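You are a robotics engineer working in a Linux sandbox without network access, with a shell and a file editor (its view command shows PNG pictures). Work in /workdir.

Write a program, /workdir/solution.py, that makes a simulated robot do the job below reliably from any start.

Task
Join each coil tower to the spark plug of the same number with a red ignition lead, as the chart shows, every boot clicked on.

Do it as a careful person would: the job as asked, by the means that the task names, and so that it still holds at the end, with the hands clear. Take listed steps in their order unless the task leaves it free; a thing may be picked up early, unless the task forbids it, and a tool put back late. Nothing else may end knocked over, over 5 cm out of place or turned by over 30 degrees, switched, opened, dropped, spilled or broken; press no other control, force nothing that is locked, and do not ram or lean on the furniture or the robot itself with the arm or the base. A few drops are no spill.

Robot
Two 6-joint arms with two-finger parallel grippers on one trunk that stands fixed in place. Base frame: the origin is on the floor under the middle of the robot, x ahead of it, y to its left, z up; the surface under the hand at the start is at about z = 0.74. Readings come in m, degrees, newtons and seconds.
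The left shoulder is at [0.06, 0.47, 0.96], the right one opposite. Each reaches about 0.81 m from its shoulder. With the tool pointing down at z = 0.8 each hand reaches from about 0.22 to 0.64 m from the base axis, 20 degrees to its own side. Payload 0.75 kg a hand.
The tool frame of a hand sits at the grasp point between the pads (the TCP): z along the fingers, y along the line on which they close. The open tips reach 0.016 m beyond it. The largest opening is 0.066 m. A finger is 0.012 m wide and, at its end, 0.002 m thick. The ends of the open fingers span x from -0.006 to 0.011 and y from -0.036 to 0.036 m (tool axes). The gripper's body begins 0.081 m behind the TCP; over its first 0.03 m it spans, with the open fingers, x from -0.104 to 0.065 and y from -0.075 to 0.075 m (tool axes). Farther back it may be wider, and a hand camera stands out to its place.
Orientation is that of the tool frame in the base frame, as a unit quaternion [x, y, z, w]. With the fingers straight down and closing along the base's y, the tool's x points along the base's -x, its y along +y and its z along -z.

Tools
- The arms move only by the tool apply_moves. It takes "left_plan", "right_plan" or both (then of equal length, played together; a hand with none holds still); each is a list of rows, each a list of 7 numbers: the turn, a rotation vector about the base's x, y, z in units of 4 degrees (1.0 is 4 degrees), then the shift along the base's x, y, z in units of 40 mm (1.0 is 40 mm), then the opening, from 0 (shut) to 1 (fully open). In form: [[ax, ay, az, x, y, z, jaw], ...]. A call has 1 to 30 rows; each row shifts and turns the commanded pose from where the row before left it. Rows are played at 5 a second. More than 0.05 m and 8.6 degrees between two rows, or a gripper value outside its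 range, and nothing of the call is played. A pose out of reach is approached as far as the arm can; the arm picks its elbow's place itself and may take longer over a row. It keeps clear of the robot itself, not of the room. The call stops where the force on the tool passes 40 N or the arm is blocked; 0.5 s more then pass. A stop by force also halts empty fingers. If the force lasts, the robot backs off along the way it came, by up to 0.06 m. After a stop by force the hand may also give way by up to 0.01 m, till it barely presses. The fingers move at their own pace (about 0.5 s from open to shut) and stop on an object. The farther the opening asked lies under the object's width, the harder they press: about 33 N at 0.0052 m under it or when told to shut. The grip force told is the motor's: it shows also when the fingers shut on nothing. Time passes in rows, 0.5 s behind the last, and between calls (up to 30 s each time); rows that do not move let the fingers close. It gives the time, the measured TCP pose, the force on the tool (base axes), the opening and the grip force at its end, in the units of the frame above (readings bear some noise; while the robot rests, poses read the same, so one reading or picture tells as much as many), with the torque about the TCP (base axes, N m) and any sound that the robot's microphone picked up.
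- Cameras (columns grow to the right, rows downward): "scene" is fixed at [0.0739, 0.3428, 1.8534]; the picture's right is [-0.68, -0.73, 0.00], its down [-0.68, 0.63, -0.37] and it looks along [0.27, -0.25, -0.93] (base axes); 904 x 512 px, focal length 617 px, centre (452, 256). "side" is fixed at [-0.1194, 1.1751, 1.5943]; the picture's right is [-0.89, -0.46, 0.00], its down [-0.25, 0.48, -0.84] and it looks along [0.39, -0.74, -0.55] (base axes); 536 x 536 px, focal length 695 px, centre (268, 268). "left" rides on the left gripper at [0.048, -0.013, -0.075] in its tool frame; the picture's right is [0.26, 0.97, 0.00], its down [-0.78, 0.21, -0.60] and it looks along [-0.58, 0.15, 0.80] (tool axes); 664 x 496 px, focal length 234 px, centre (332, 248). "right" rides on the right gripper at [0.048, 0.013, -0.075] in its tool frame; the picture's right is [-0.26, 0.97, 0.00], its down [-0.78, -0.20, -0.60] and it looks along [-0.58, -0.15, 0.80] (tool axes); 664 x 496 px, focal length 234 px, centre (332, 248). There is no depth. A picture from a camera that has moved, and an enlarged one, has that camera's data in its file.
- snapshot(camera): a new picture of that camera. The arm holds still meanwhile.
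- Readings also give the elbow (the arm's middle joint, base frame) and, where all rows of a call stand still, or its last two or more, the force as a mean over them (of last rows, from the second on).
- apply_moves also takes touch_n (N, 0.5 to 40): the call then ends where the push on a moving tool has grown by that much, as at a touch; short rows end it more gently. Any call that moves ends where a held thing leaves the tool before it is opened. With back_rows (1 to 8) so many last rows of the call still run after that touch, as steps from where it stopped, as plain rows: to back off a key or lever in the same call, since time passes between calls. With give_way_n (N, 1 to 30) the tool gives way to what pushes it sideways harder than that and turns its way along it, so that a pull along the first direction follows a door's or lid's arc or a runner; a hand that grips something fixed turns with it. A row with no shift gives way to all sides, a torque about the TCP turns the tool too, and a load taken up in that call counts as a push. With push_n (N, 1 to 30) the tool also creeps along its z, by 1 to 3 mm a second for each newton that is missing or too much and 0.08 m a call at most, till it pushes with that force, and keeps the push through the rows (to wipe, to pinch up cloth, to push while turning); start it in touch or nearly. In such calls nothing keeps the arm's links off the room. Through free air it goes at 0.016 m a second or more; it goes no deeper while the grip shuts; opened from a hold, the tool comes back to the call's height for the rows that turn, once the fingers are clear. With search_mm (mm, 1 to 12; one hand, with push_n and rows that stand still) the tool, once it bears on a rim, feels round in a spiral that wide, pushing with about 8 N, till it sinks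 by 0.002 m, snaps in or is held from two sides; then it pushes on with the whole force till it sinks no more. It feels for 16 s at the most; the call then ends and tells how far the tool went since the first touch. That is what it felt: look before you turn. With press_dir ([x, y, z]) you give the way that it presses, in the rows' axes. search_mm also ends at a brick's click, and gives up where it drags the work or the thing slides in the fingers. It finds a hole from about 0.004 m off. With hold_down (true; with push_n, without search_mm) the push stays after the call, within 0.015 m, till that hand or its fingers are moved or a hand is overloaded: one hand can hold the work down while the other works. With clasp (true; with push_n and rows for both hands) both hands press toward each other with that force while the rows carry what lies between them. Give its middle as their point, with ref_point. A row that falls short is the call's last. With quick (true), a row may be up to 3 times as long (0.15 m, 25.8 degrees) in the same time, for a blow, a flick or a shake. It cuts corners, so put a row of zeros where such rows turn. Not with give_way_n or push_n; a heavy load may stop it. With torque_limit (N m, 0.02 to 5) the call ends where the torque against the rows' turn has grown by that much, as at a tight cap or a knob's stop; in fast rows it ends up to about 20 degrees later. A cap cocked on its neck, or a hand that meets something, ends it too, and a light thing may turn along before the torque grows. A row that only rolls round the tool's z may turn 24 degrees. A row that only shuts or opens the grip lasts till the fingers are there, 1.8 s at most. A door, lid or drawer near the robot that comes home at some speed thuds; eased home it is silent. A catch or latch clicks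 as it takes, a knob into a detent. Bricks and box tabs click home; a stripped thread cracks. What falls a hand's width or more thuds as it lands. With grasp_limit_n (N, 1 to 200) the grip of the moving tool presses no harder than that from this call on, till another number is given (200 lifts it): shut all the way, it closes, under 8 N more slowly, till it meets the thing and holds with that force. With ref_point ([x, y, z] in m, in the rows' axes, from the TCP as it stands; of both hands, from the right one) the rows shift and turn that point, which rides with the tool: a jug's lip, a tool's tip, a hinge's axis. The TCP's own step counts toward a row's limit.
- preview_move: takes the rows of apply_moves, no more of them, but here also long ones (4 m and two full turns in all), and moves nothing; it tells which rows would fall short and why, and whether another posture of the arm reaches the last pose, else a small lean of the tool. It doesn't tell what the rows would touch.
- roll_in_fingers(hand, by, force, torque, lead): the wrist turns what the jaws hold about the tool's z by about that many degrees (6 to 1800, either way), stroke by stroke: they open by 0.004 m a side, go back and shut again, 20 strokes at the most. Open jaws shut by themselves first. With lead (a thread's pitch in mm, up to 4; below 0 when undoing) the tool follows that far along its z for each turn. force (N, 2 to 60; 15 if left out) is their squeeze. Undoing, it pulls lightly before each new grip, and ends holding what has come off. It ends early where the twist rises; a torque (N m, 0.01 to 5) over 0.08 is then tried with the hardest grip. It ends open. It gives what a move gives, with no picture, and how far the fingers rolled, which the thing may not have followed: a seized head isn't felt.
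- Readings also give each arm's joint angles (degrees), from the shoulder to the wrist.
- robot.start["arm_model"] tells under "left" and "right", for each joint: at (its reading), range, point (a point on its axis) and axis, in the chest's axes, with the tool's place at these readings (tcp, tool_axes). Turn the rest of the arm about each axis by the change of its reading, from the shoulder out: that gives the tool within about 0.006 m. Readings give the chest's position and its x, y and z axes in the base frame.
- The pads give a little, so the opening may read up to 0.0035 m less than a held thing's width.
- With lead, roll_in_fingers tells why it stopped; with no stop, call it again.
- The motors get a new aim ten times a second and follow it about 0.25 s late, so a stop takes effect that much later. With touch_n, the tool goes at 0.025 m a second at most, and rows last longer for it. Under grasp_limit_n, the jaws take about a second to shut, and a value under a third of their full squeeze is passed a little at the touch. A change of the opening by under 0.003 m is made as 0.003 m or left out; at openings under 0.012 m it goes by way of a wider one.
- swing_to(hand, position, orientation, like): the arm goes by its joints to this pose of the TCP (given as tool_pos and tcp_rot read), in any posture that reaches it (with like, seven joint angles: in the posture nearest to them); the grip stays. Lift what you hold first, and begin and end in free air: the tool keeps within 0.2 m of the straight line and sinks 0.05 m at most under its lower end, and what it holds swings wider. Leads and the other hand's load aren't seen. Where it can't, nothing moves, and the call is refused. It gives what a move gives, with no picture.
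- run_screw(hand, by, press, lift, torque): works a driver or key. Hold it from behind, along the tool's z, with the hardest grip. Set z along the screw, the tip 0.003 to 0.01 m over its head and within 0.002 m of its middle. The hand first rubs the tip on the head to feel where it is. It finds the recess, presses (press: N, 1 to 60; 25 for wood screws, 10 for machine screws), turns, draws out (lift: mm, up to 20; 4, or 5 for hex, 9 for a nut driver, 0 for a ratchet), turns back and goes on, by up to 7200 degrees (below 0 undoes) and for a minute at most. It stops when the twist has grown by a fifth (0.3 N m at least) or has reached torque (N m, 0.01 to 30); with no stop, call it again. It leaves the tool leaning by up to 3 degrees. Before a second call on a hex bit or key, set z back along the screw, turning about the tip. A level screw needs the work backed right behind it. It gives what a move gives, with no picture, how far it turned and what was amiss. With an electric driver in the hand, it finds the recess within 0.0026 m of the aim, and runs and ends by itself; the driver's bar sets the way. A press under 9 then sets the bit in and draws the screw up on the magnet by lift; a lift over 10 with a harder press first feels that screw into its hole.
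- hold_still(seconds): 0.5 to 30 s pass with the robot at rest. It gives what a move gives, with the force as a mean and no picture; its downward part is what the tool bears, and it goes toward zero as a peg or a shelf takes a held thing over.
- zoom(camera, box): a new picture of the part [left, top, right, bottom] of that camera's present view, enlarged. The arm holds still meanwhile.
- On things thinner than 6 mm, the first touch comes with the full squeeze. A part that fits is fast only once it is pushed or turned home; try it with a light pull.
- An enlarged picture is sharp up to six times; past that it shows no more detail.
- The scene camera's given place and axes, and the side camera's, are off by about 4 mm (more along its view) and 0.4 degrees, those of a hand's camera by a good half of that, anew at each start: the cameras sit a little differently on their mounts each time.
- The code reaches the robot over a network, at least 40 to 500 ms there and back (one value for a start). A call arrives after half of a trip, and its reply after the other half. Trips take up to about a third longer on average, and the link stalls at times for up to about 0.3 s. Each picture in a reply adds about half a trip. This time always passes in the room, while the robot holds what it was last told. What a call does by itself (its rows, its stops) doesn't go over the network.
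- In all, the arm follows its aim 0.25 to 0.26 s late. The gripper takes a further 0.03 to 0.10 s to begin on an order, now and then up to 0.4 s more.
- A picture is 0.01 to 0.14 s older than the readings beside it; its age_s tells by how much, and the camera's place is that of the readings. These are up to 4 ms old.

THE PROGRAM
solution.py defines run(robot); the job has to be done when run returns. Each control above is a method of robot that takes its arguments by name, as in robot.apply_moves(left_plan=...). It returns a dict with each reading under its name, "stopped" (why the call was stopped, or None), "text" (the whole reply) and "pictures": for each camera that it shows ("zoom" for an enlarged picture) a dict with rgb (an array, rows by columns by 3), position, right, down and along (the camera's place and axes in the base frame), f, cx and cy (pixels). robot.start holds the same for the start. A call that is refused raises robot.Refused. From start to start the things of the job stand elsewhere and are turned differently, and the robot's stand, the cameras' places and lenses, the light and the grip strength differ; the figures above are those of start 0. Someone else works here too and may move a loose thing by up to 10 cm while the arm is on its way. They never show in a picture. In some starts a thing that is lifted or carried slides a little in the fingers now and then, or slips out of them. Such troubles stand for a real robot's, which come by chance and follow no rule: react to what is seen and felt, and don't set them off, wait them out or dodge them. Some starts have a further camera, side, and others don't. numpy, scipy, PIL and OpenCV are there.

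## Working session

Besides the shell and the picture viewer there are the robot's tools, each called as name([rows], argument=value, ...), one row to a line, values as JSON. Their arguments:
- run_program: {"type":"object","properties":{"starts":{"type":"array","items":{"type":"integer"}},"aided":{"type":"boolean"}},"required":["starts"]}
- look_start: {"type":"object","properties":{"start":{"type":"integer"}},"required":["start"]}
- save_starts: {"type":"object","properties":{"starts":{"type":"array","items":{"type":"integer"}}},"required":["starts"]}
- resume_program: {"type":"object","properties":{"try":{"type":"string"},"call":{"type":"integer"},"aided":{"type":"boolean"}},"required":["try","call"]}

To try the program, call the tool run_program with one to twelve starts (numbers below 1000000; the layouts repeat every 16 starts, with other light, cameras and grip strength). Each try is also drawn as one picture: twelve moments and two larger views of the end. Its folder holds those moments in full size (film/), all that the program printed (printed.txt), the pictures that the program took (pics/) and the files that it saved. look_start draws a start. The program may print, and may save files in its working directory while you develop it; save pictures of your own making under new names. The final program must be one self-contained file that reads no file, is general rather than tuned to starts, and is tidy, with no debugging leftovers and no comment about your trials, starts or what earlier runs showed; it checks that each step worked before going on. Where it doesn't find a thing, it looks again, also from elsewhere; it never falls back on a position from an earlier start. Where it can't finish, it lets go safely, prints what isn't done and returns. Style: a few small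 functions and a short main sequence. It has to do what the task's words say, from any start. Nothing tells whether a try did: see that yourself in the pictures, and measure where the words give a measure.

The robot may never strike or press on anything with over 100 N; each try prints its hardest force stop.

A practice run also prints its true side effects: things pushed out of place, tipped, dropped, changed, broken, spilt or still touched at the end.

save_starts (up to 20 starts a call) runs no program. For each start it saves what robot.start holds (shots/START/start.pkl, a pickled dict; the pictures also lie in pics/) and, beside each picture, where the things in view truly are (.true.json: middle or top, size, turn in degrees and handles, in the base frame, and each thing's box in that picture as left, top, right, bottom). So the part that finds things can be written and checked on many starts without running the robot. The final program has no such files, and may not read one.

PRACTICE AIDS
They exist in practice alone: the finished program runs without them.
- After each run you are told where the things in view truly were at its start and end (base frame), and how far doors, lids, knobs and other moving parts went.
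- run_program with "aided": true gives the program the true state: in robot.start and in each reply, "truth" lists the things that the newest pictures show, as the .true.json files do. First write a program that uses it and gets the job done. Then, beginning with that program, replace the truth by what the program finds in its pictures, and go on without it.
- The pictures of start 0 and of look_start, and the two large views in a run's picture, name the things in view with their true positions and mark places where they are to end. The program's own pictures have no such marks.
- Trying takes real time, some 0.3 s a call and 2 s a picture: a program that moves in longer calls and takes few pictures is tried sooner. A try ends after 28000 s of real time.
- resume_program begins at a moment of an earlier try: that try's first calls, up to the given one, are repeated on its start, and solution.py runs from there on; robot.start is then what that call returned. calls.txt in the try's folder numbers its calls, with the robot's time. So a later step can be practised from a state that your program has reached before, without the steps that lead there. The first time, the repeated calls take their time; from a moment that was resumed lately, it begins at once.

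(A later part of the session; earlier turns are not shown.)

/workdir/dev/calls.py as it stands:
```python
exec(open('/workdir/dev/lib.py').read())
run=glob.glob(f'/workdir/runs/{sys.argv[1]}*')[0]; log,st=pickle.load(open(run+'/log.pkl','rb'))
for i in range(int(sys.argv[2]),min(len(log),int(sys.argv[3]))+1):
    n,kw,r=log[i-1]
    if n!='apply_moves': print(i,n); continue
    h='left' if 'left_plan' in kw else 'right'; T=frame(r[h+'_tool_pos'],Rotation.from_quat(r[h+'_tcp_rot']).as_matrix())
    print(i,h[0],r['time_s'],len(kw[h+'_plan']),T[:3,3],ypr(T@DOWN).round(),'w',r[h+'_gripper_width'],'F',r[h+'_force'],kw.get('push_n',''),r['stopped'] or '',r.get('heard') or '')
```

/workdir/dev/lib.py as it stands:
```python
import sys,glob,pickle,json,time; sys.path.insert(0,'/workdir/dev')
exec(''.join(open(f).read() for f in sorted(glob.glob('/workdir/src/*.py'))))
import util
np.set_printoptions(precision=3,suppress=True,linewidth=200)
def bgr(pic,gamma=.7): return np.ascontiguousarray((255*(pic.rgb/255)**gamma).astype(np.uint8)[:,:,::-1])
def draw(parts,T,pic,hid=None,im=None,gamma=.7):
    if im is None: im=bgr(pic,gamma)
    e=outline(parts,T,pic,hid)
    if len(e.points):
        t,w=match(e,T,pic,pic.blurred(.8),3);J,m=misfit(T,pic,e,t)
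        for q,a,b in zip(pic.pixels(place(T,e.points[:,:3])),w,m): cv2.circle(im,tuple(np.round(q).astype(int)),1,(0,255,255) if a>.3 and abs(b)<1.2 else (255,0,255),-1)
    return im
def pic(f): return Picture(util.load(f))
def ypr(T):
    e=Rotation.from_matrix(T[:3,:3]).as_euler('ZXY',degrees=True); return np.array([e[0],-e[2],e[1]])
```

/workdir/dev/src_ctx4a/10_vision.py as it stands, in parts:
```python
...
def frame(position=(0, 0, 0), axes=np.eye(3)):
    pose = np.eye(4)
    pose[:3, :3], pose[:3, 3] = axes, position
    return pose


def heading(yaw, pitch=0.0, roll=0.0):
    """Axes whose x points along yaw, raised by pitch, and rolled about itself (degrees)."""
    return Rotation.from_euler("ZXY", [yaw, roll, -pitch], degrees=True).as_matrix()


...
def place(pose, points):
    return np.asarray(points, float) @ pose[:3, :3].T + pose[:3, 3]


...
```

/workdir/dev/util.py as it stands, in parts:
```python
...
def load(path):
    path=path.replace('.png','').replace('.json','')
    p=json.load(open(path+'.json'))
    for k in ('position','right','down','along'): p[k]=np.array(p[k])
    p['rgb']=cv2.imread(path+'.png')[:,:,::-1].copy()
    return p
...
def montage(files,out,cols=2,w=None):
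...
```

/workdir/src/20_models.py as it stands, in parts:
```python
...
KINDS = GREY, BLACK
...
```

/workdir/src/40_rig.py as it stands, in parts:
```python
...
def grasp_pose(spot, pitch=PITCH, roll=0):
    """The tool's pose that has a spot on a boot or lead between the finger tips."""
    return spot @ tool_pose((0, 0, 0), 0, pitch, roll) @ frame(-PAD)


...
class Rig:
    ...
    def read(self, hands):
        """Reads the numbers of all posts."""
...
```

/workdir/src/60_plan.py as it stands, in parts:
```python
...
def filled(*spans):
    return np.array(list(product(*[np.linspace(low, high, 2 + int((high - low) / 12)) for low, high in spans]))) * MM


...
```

View /workdir/runs/026_start41/film.png

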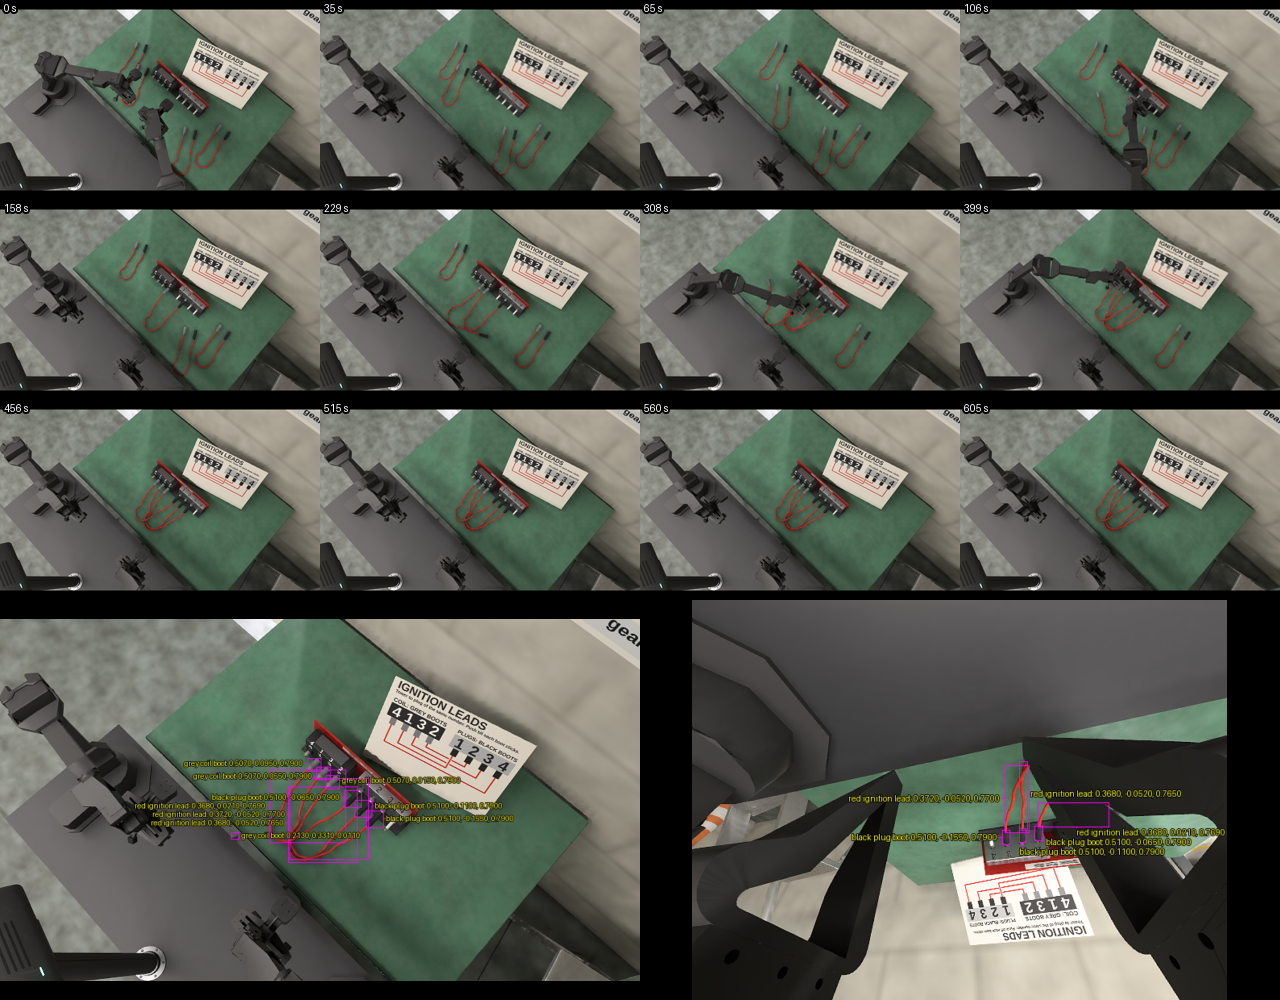

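```bash
cd /workdir && ls -l --time-style=full-iso runs/026_start*/trace.txt runs/026_start*/d001* | cut -c30-; python3 dev/calls.py 026_start41 334 346; echo; grep -v "^  push\|^sight\|^aim" runs/026_start32/trace.txt | cut -c1-150 | tail -62 | head -45;  echo; grep -v "^  push\|^sight\|^aim" runs/026_start38/trace.txt | cut -c1-150 | tail -88 | head -42
```

```text
3 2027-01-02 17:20:45.958815502 +0000 runs/026_start32/d001_sight.jpg
0 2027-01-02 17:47:27.490494596 +0000 runs/026_start32/trace.txt
0 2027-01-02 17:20:43.434444117 +0000 runs/026_start36/d001_sight.jpg
1 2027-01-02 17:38:44.590029329 +0000 runs/026_start36/trace.txt
6 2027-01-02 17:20:45.564231220 +0000 runs/026_start38/d001_sight.jpg
2 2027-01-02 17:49:08.160326991 +0000 runs/026_start38/trace.txt
9 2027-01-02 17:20:45.387562374 +0000 runs/026_start41/d001_sight.jpg
3 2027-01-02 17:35:39.858106539 +0000 runs/026_start41/trace.txt
334 r 417.2 8 [ 0.568 -0.362  0.76 ] [ 8. 23.  0.] w 0.0358 F [-7.7, -2.0, 7.3] 2  
335 r 418.2 1 [ 0.57  -0.367  0.76 ] [ 8. 23.  0.] w 0.0189 F [-8.3, -2.8, 8.3]   
336 r 419.5 4 [ 0.566 -0.367  0.817] [ 8. 22.  0.] w 0.0189 F [0.4, -0.5, -4.1]   
337 r 422.3 11 [ 0.413 -0.365  0.833] [ 8. 23.  0.] w 0.0189 F [4.2, 0.6, -2.6]   
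338 r 428.1 26 [0.319 0.125 0.83 ] [ 2. 25. 23.] w 0.0189 F [-3.1, -7.8, 0.8]   
339 r 429.6 5 [0.314 0.132 0.788] [ 3. 24. 25.] w 0.0189 F [-0.1, 1.0, 1.6]   
340 r 431.2 5 [0.315 0.129 0.765] [ 2. 24. 25.] w 0.0189 F [-1.5, -2.9, 2.0]   
341 r 433.3 8 [0.315 0.129 0.764] [ 2. 24. 25.] w 0.0189 F [-2.6, -4.1, 4.6] 2  
342 r 435.1 1 [0.315 0.132 0.767] [ 3. 24. 25.] w 0.0317 F [0.1, 5.3, 5.0]   thud
343 r 436.7 5 [0.302 0.107 0.784] [ 2. 23. 24.] w 0.0318 F [2.5, 7.4, -1.8]   thud
344 r 438.7 7 [0.304 0.11  0.918] [ 1. 23. 23.] w 0.0318 F [-0.2, 0.2, -3.0]   
345 r 441.2 10 [ 0.059 -0.181  1.027] [ 2. 13.  3.] w 0.0318 F [-1.4, 5.0, 2.0]   
346 snapshot


VIEW 48 call 413 t None t0.95 views 4 chk +1.00 +1.00 +1.00 +1.00 +1.00 +1.00 +1.00
partner 49 [25.6] totals [ 0.  34.4] len 0.426
grasp right tower cost 2.06 seats False back 0 [0.259 0.12 ] [105.  22.   0.] stretch 0.547
lying 50 0.7 0.66 [-1.5  2.8  3.5] [ 3.2 -1.2 -0. ]
down 419 [ 5.2 -1.9 12.2] [ 0.2 -0.   0.1] z 0.7752 w 0.0363 [-2.4 -6.9  4.5]
lifted 421  z 0.8118 w 0.0063 [ 3.7  2.7 -4. ]
the grasp failed

VIEW 51 call 433 t None t0.98 views 4 chk +1.00 +1.00 +1.00 +1.00 +1.00 +1.00 +1.00
partner 52 [4.6] totals [ 0.  55.4] len 0.498
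grasp right tower cost 1.41 seats False back 0 [0.238 0.068] [127.5  22.    0. ] stretch 0.52
lying 53 0.62 0.74 [ 0.3 -1.4  4.7] [-0.9  0.8  0. ]
down 440 [-0.7  1.2  0.8] [-0.7  0.2  0.2] z 0.763 w 0.036 [-2.6 -5.9  5.4]
lifted 442  z 0.8164 w 0.0188 [ 1.   0.7 -3.7]

VIEW 54 call 455 t None t0.88 views 4 chk +1.00 +1.00 +1.00 +1.00 +1.00 +1.00 +1.00
partner 55 [4.2] totals [ 0.  55.8] len 0.498
grasp right tower cost 2.5 seats False back 0.09 [0.436 0.063] [75. 10.  0.] stretch 0.497
down 460 [ 3.4 -0.2  5.7] [-0.1  0.1 -0.1] z 0.7636 w 0.036 [-3.1 -3.3  3.8]
lifted 462  z 0.817 w 0.0023 [ 0.1 -0.2 -4.4]

VIEW 56 call 475 t None t0.92 views 4 chk +1.00 +1.00 +1.00 +1.00 +1.00 +1.00 +1.00
partner 57 [4.5] totals [ 0.  55.5] len 0.492
grasp right tower cost 0.96 seats False back 0 [ 0.218 -0.08 ] [157.5  22.   10. ] stretch 0.464
lying 58 0.73 0.75 [3.1 0.5 9.1] [2.4 4.4 0.1]
down 482 [ 1.1  1.9 -1.7] [-0.4  0.1  0.4] z 0.7648 w 0.0363 [-0.7 -3.   2.7]
lifted 484  z 0.8225 w 0.0191 [ 0.8  0.6 -3.4]

VIEW 59 call 498 t None t0.75 t0.42 views 4 chk +1.00 +1.00 +1.00 +1.00 +1.00 +1.00 +1.00
partner 60 [ 4.5 10.8] totals [ 0.   6.3 55.5] len 0.492
grasp right tower cost 1.58 seats False back 0.054 [0.418 0.002] [ 99.  -0. -22.] stretch 0.448
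down 503 [ 0.5 -2.1  5.8] [-0.3 -0.3  0.3] z 0.7626 w 0.036 [-3.6 -5.   5.4]
lifted 505  z 0.8209 w 0.0017 [ 0.  -1.3 -3.9]

VIEW 61 call 519 t None t1.00 views 4 chk +1.00 +1.00 +1.00 +1.00 +1.00 +1.00 +1.00
partner 62 [5.4] totals [ 0.  54.6] len 0.486
grasp left tower cost -1.69 seats True back 0 [ 0.426 -0.066] [-15.  30.   0.] stretch 0.563
lying 63 0.68 0.75 [-0.2 -1.1  1.2] [ -0.7 -13.9   0.4]
down 525 [-1.2  0.4  1.2] [ 0.   0.6 -0.4] z 0.7649 w 0.0356 [ 1.9 -3.3  2.9]
lifted 527  z 0.8194 w 0.0195 [-1.7  3.3 -0.4]
held 64 0.71 0.21 [-0.1 -0.5  6.9] [-0.8 11.4  0.2]
the boot does not lie right in the fingers

VIEW 65 call 554 t None  views 4 chk +1.00 +1.00 +1.00 +1.00 +1.00 +1.00 +1.00

held 54 0.82 0.65 [-1.7  0.3  0.9] [ 0.7 -0.2  0. ]

VIEW 56 call 472 t None t1.00 p0.97 views 4 chk +1.00 +1.00 +1.00 +1.00 +1.00 +1.00
grasp right tower cost 1.0 seats False back 0 [ 0.504 -0.402] [15. 22.  0.] stretch 0.355
lying 57 0.79 0.84 [-13.3  21.   -1.4] [ 6.1 -3.   0.1]
down 479 [ 1.5  0.2 -1.1] [ 0.2  0.1 -0.3] z 0.7572 w 0.0359 [-1.2 -0.7  2.2]
lifted 481  z 0.8237 w 0.0187 [-0.4 -1.1 -2.6]

VIEW 58 call 495 t None t1.00 p0.94 views 4 chk +1.00 +1.00 +1.00 +1.00 +1.00 +1.00
grasp left tower cost 0.0 seats True back 0 [0.349 0.132] [30. 22.  0.] stretch 0.437
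lying 59 0.7 0.76 [-3.5 -0.1  0.1] [ 0.4 -1.3  0. ]
down 501 [-0.3  4.  -1.1] [-0.3  0.1  0.7] z 0.7576 w 0.0359 [-2.6  2.8  6. ]
lifted 503  z 0.8197 w 0.0187 [ 0.5  0.4 -3.5]
held 60 0.7 0.78 [1.1 0.7 0.8] [ 1.8  0.2 -0.1]

VIEW 62 call 530 t None p1.00 views 4 chk +1.00 +1.00 +1.00 +1.00 +1.00 +1.00 +1.00
partner 63 [7.1] totals [ 0.  52.9] len 0.51
grasp right plug cost 1.28 seats False back 0 [ 0.272 -0.215] [-67.5  22.  -22. ] stretch 0.452
lying 64 0.88 0.78 [-2.6  0.5  9.2] [ 1.5 -0.4  0. ]
down 536 [ 3.  -2.2  5.3] [-0.2 -0.2 -0. ] z 0.7724 w 0.0354 [-0.3  0.   5. ]
lifted 538  z 0.8255 w 0.0114 [ 0.7  1.9 -3.8]

VIEW 65 call 551 t None p0.94 views 4 chk +1.00 +1.00 +1.00 +1.00 +1.00 +1.00 +1.00
partner 66 [4.] totals [ 0. 56.] len 0.516
grasp right plug cost 1.65 seats True back 0 [ 0.375 -0.159] [-60.  22.  -0.] stretch 0.482
lying 67 0.7 0.27 [29.9  7.7 -2.6] [2.1 1.3 0. ]
the boot is not where it was seen

VIEW 68 call 561 t None p0.93 views 4 chk +1.00 +1.00 +1.00 +1.00 +1.00 +1.00 +1.00
partner 69 [4.1] totals [ 0.  55.9] len 0.516
grasp right plug cost 1.58 seats True back 0 [ 0.375 -0.159] [-60.  22.  -0.] stretch 0.482
lying 70 0.71 0.26 [30.6  7.8 -4.4] [2.5 1.6 0. ]
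the boot is not where it was seen

VIEW 71 call 571 t None p0.93 views 4 chk +1.00 +1.00 +1.00 +1.00 +1.00 +1.00 +1.00
partner 72 [4.] totals [ 0. 56.] len 0.516
grasp right plug cost 1.53 seats True back 0 [ 0.376 -0.159] [-60.  22. -10.] stretch 0.513
lying 73 0.74 0.27 [38.5 -6.  -9. ] [ 0.3  1.1 -0. ]
the boot is not where it was seen

VIEW 74 call 581 t None p0.96 views 4 chk +1.00 +1.00 +1.00 +1.00 +1.00 +1.00 +1.00
partner 75 [4.] totals [ 0. 56.] len 0.516
```

View /workdir/runs/026_start38/film.png

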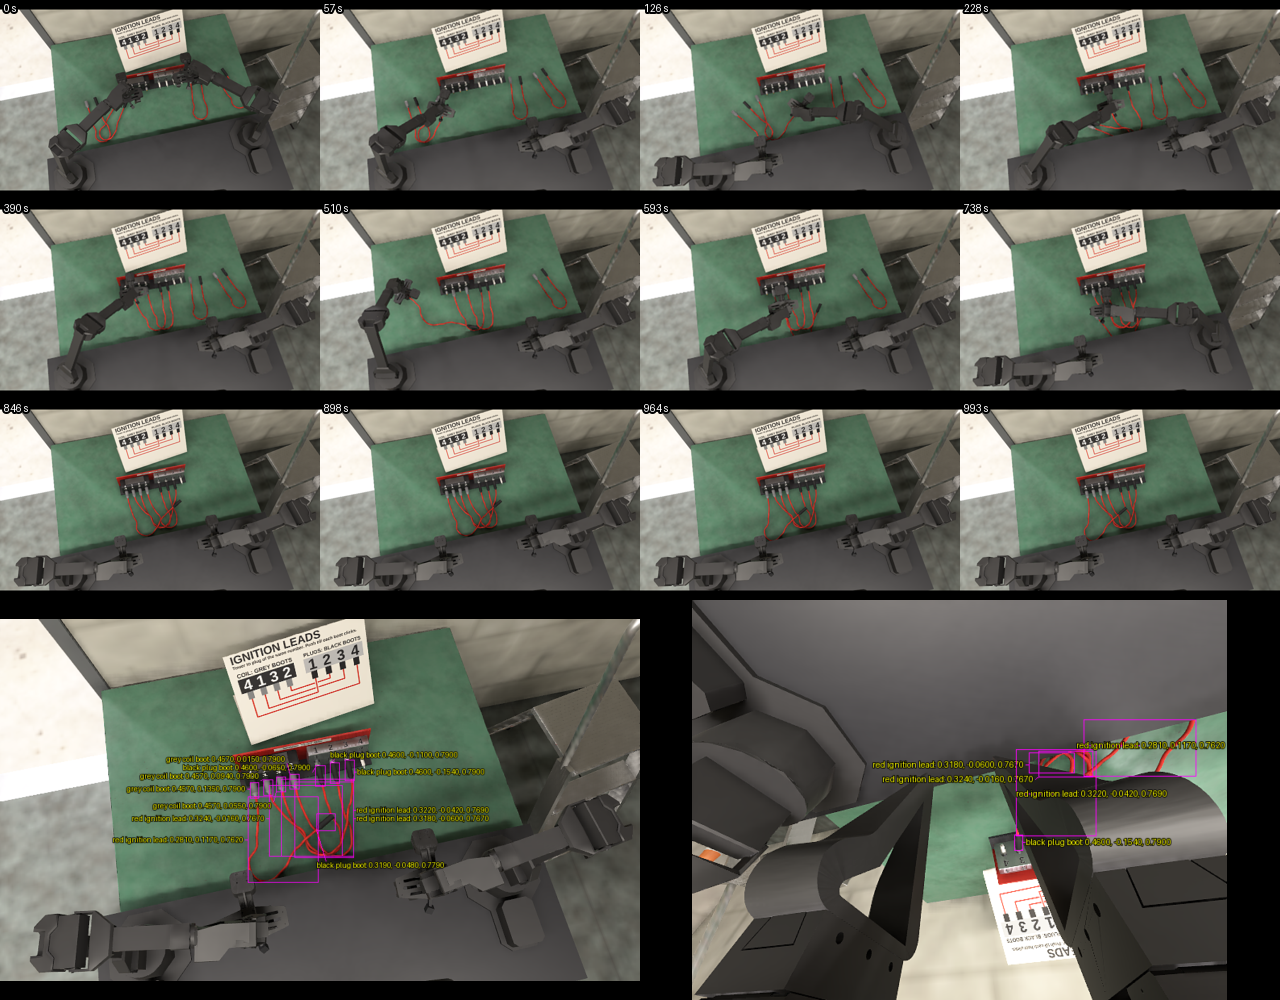

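```bash
cd /workdir && cat dev/mon.py; python3 dev/mon.py 026_start32 view 4 400 && python3 -c "
import pickle,numpy as np
r=pickle.load(open('dev/rigs.pkl','rb'))
for k in range(16): print(k,np.round(r[k][:2,3],3),end='; ')"
```

```text
import sys,glob; sys.path.insert(0,'/workdir/dev'); import util
run=glob.glob(f'/workdir/runs/{sys.argv[1]}*')[0]; pat=sys.argv[2].split(','); cols=int(sys.argv[3]); w=int(sys.argv[4])
fs=sorted({f for p in pat for f in glob.glob(f'{run}/d*{p}*.jpg')})
if len(sys.argv)>5: fs=fs[int(sys.argv[5]):int(sys.argv[6])]
util.montage(fs,'/workdir/pics/m.png',cols,w)
0 [0.505 0.076]; 1 [ 0.504 -0.072]; 2 [0.507 0.085]; 3 [ 0.514 -0.024]; 4 [0.447 0.031]; 5 [ 0.453 -0.031]; 6 [ 0.46  -0.031]; 7 [ 0.445 -0.034]; 8 [ 0.51  -0.023]; 9 [ 0.501 -0.032]; 10 [ 0.505 -0.036]; 11 [ 0.512 -0.022]; 12 [0.515 0.021]; 13 [ 0.512 -0.027]; 14 [0.505 0.011]; 15 [ 0.506 -0.022]; 
```

View /workdir/pics/m.png

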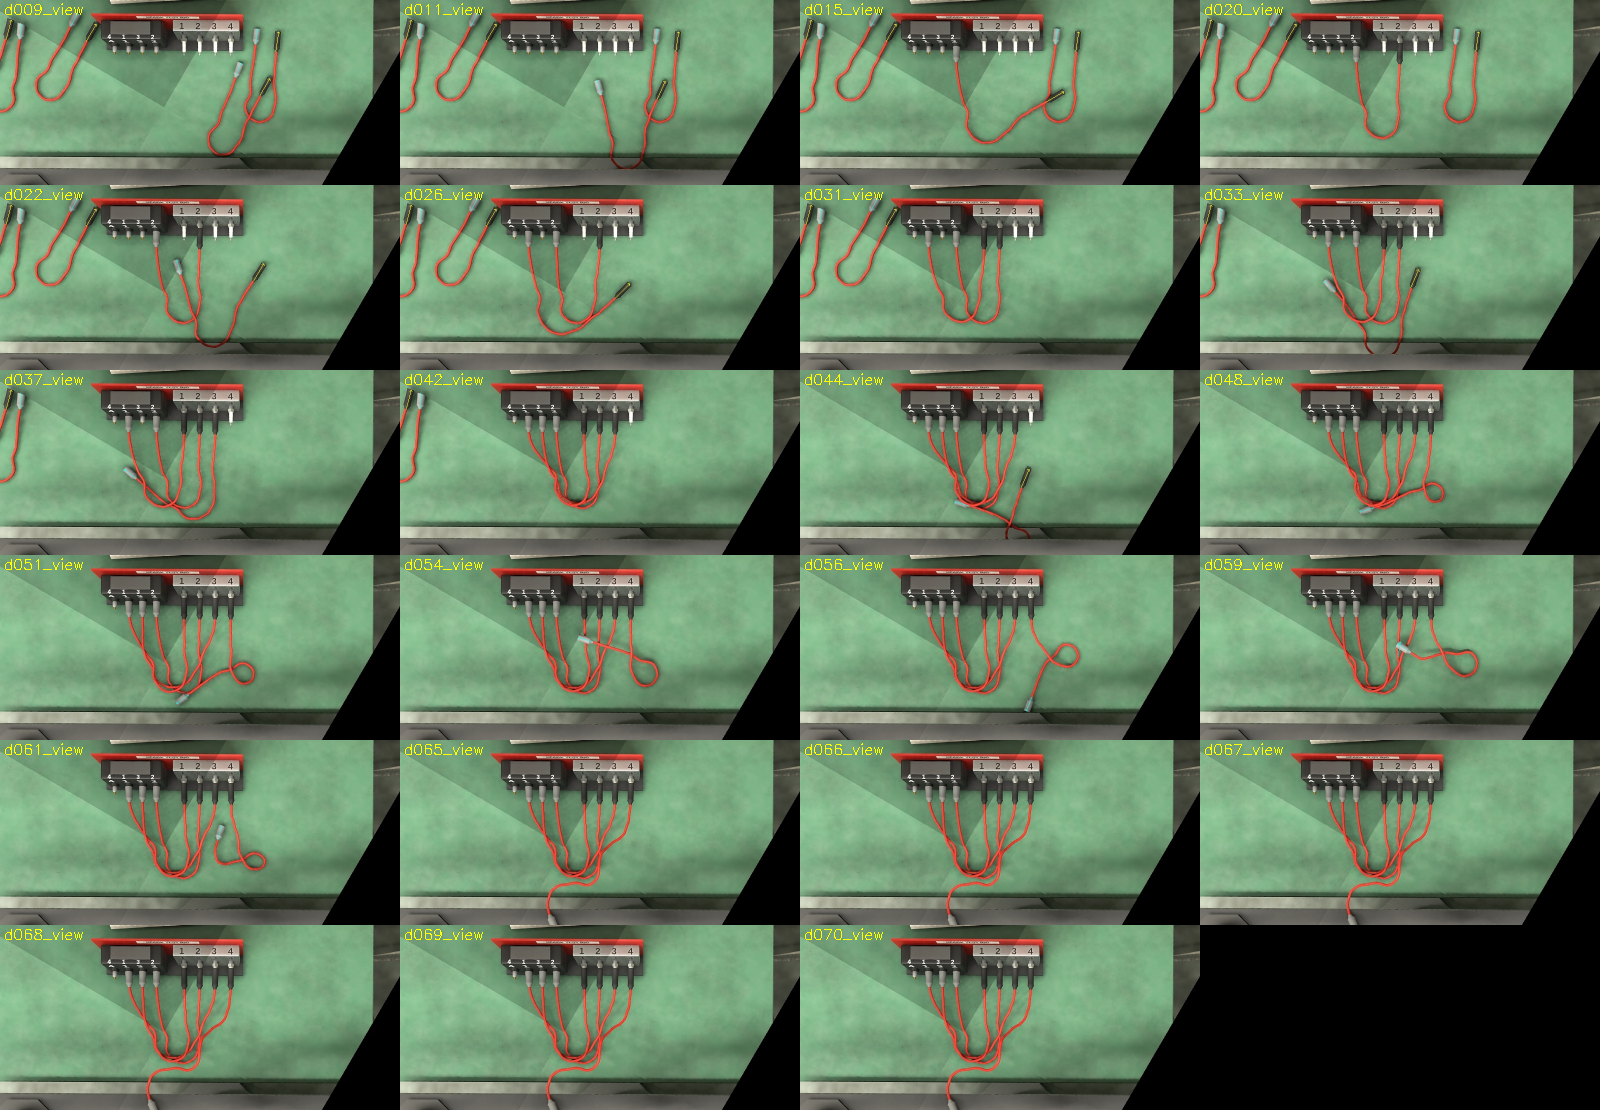

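```bash
cd /workdir && python3 dev/calls.py 026_start32 524 540 | cut -c1-150; python3 - <<'E'
import sys; sys.path.insert(0,'/workdir/dev'); import util,glob
util.montage(['/workdir/runs/026_start32/d063_lying.jpg','/workdir/runs/026_start32/d064_held.jpg','/workdir/runs/026_start38/d067_lying.jpg'],'/workdir/pics/m.png',3,480)
exec(open('/workdir/dev/lib.py').read())
sh=np.array([.06,-.47,.96])
for kind in KINDS:
 for x in (.46,.51):
  for pitch in (22,30,38):
    held=inv(grasp_pose(frame([-kind.hold,0,0]),pitch)); row=[]
    for y in (0,.015,.035,.055,.065,.085,.105,.115):
        for lean in range(0,61,2):
            t=frame([x+kind.seat+.005,y,.79],heading(0,0,lean))@inv(held)
            if norm(place(t,[0,0,-.2])-sh)<.57: break
        low=(place(t,filled((-22,22),(-75,75),(-100,-68)))[:,2].min()-.79)*1000
        row.append(f'{lean}({low:.0f})')
    print(kind.name,x,pitch,*row)
E
```

```text
524 l 775.3 2 [ 0.408 -0.062  0.776] [-18.  16.   4.] w 0.0356 F [-5.3, 9.1, 1.9]   
525 l 777.5 8 [ 0.408 -0.063  0.764] [-19.  17.   3.] w 0.0356 F [1.9, -3.3, 2.9] 2  
526 l 778.6 1 [ 0.408 -0.063  0.763] [-19.  17.   3.] w 0.0198 F [3.3, -7.5, 6.3]   
527 l 780.2 4 [ 0.407 -0.062  0.819] [-19.  15.   4.] w 0.0195 F [-1.7, 3.3, -0.4]   
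528 l 784.3 16 [0.419 0.233 0.848] [-4. 32.  2.] w 0.0195 F [3.9, -4.8, -1.9]   
529 l 786.1 5 [0.416 0.237 0.808] [-3. 31.  2.] w 0.0195 F [0.2, -2.3, 1.7]   
530 zoom
531 l 787.7 3 [0.416 0.236 0.784] [-3. 31.  2.] w 0.0195 F [0.6, -2.6, 2.9]   
532 l 789.1 3 [0.416 0.236 0.771] [-3. 31.  2.] w 0.0195 F [0.5, -2.6, 2.1]   
533 l 791.4 8 [0.415 0.236 0.761] [-4. 31.  2.] w 0.0195 F [-0.1, -1.7, 2.4] 2  
534 l 792.5 1 [0.416 0.237 0.761] [-3. 31.  2.] w 0.0323 F [0.1, -1.6, 3.5]   
535 l 794.2 5 [0.394 0.242 0.791] [-3. 30.  2.] w 0.032 F [2.0, -2.7, -4.4]   
536 l 796.3 7 [0.391 0.244 0.915] [-3. 30.  3.] w 0.032 F [-0.6, -0.2, -3.8]   
537 l 798.8 9 [0.066 0.195 1.01 ] [-3. 12.  2.] w 0.031 F [1.4, 4.7, -2.6]   thud, thud
538 snapshot
539 zoom
540 zoom
tower 0.46 22 2(61) 8(52) 14(43) 20(34) 22(31) 28(21) 36(7) 40(0)
tower 0.46 30 0(56) 2(54) 8(45) 14(37) 18(30) 24(21) 32(8) 36(1)
tower 0.46 38 0(48) 0(48) 4(43) 10(34) 14(29) 22(17) 30(4) 34(-2)
tower 0.51 22 14(43) 20(34) 26(24) 32(14) 36(7) 44(-7) 54(-23) 60(-33)
tower 0.51 30 8(45) 14(37) 20(27) 26(18) 30(11) 38(-2) 46(-15) 52(-24)
tower 0.51 38 2(46) 8(37) 16(26) 22(17) 26(10) 34(-2) 44(-17) 50(-26)
plug 0.46 22 2(61) 6(55) 12(46) 18(37) 22(31) 28(21) 34(11) 38(4)
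plug 0.46 30 0(56) 2(54) 8(45) 14(37) 18(30) 24(21) 30(11) 34(5)
plug 0.46 38 0(48) 0(48) 4(43) 10(34) 14(29) 20(20) 28(7) 32(1)
plug 0.51 22 14(43) 18(37) 24(27) 30(17) 34(11) 42(-3) 52(-20) 58(-30)
plug 0.51 30 8(45) 12(39) 18(30) 26(18) 28(15) 36(1) 46(-15) 50(-21)
plug 0.51 38 2(46) 6(40) 14(29) 22(17) 24(14) 34(-2) 42(-14) 48(-23)
```

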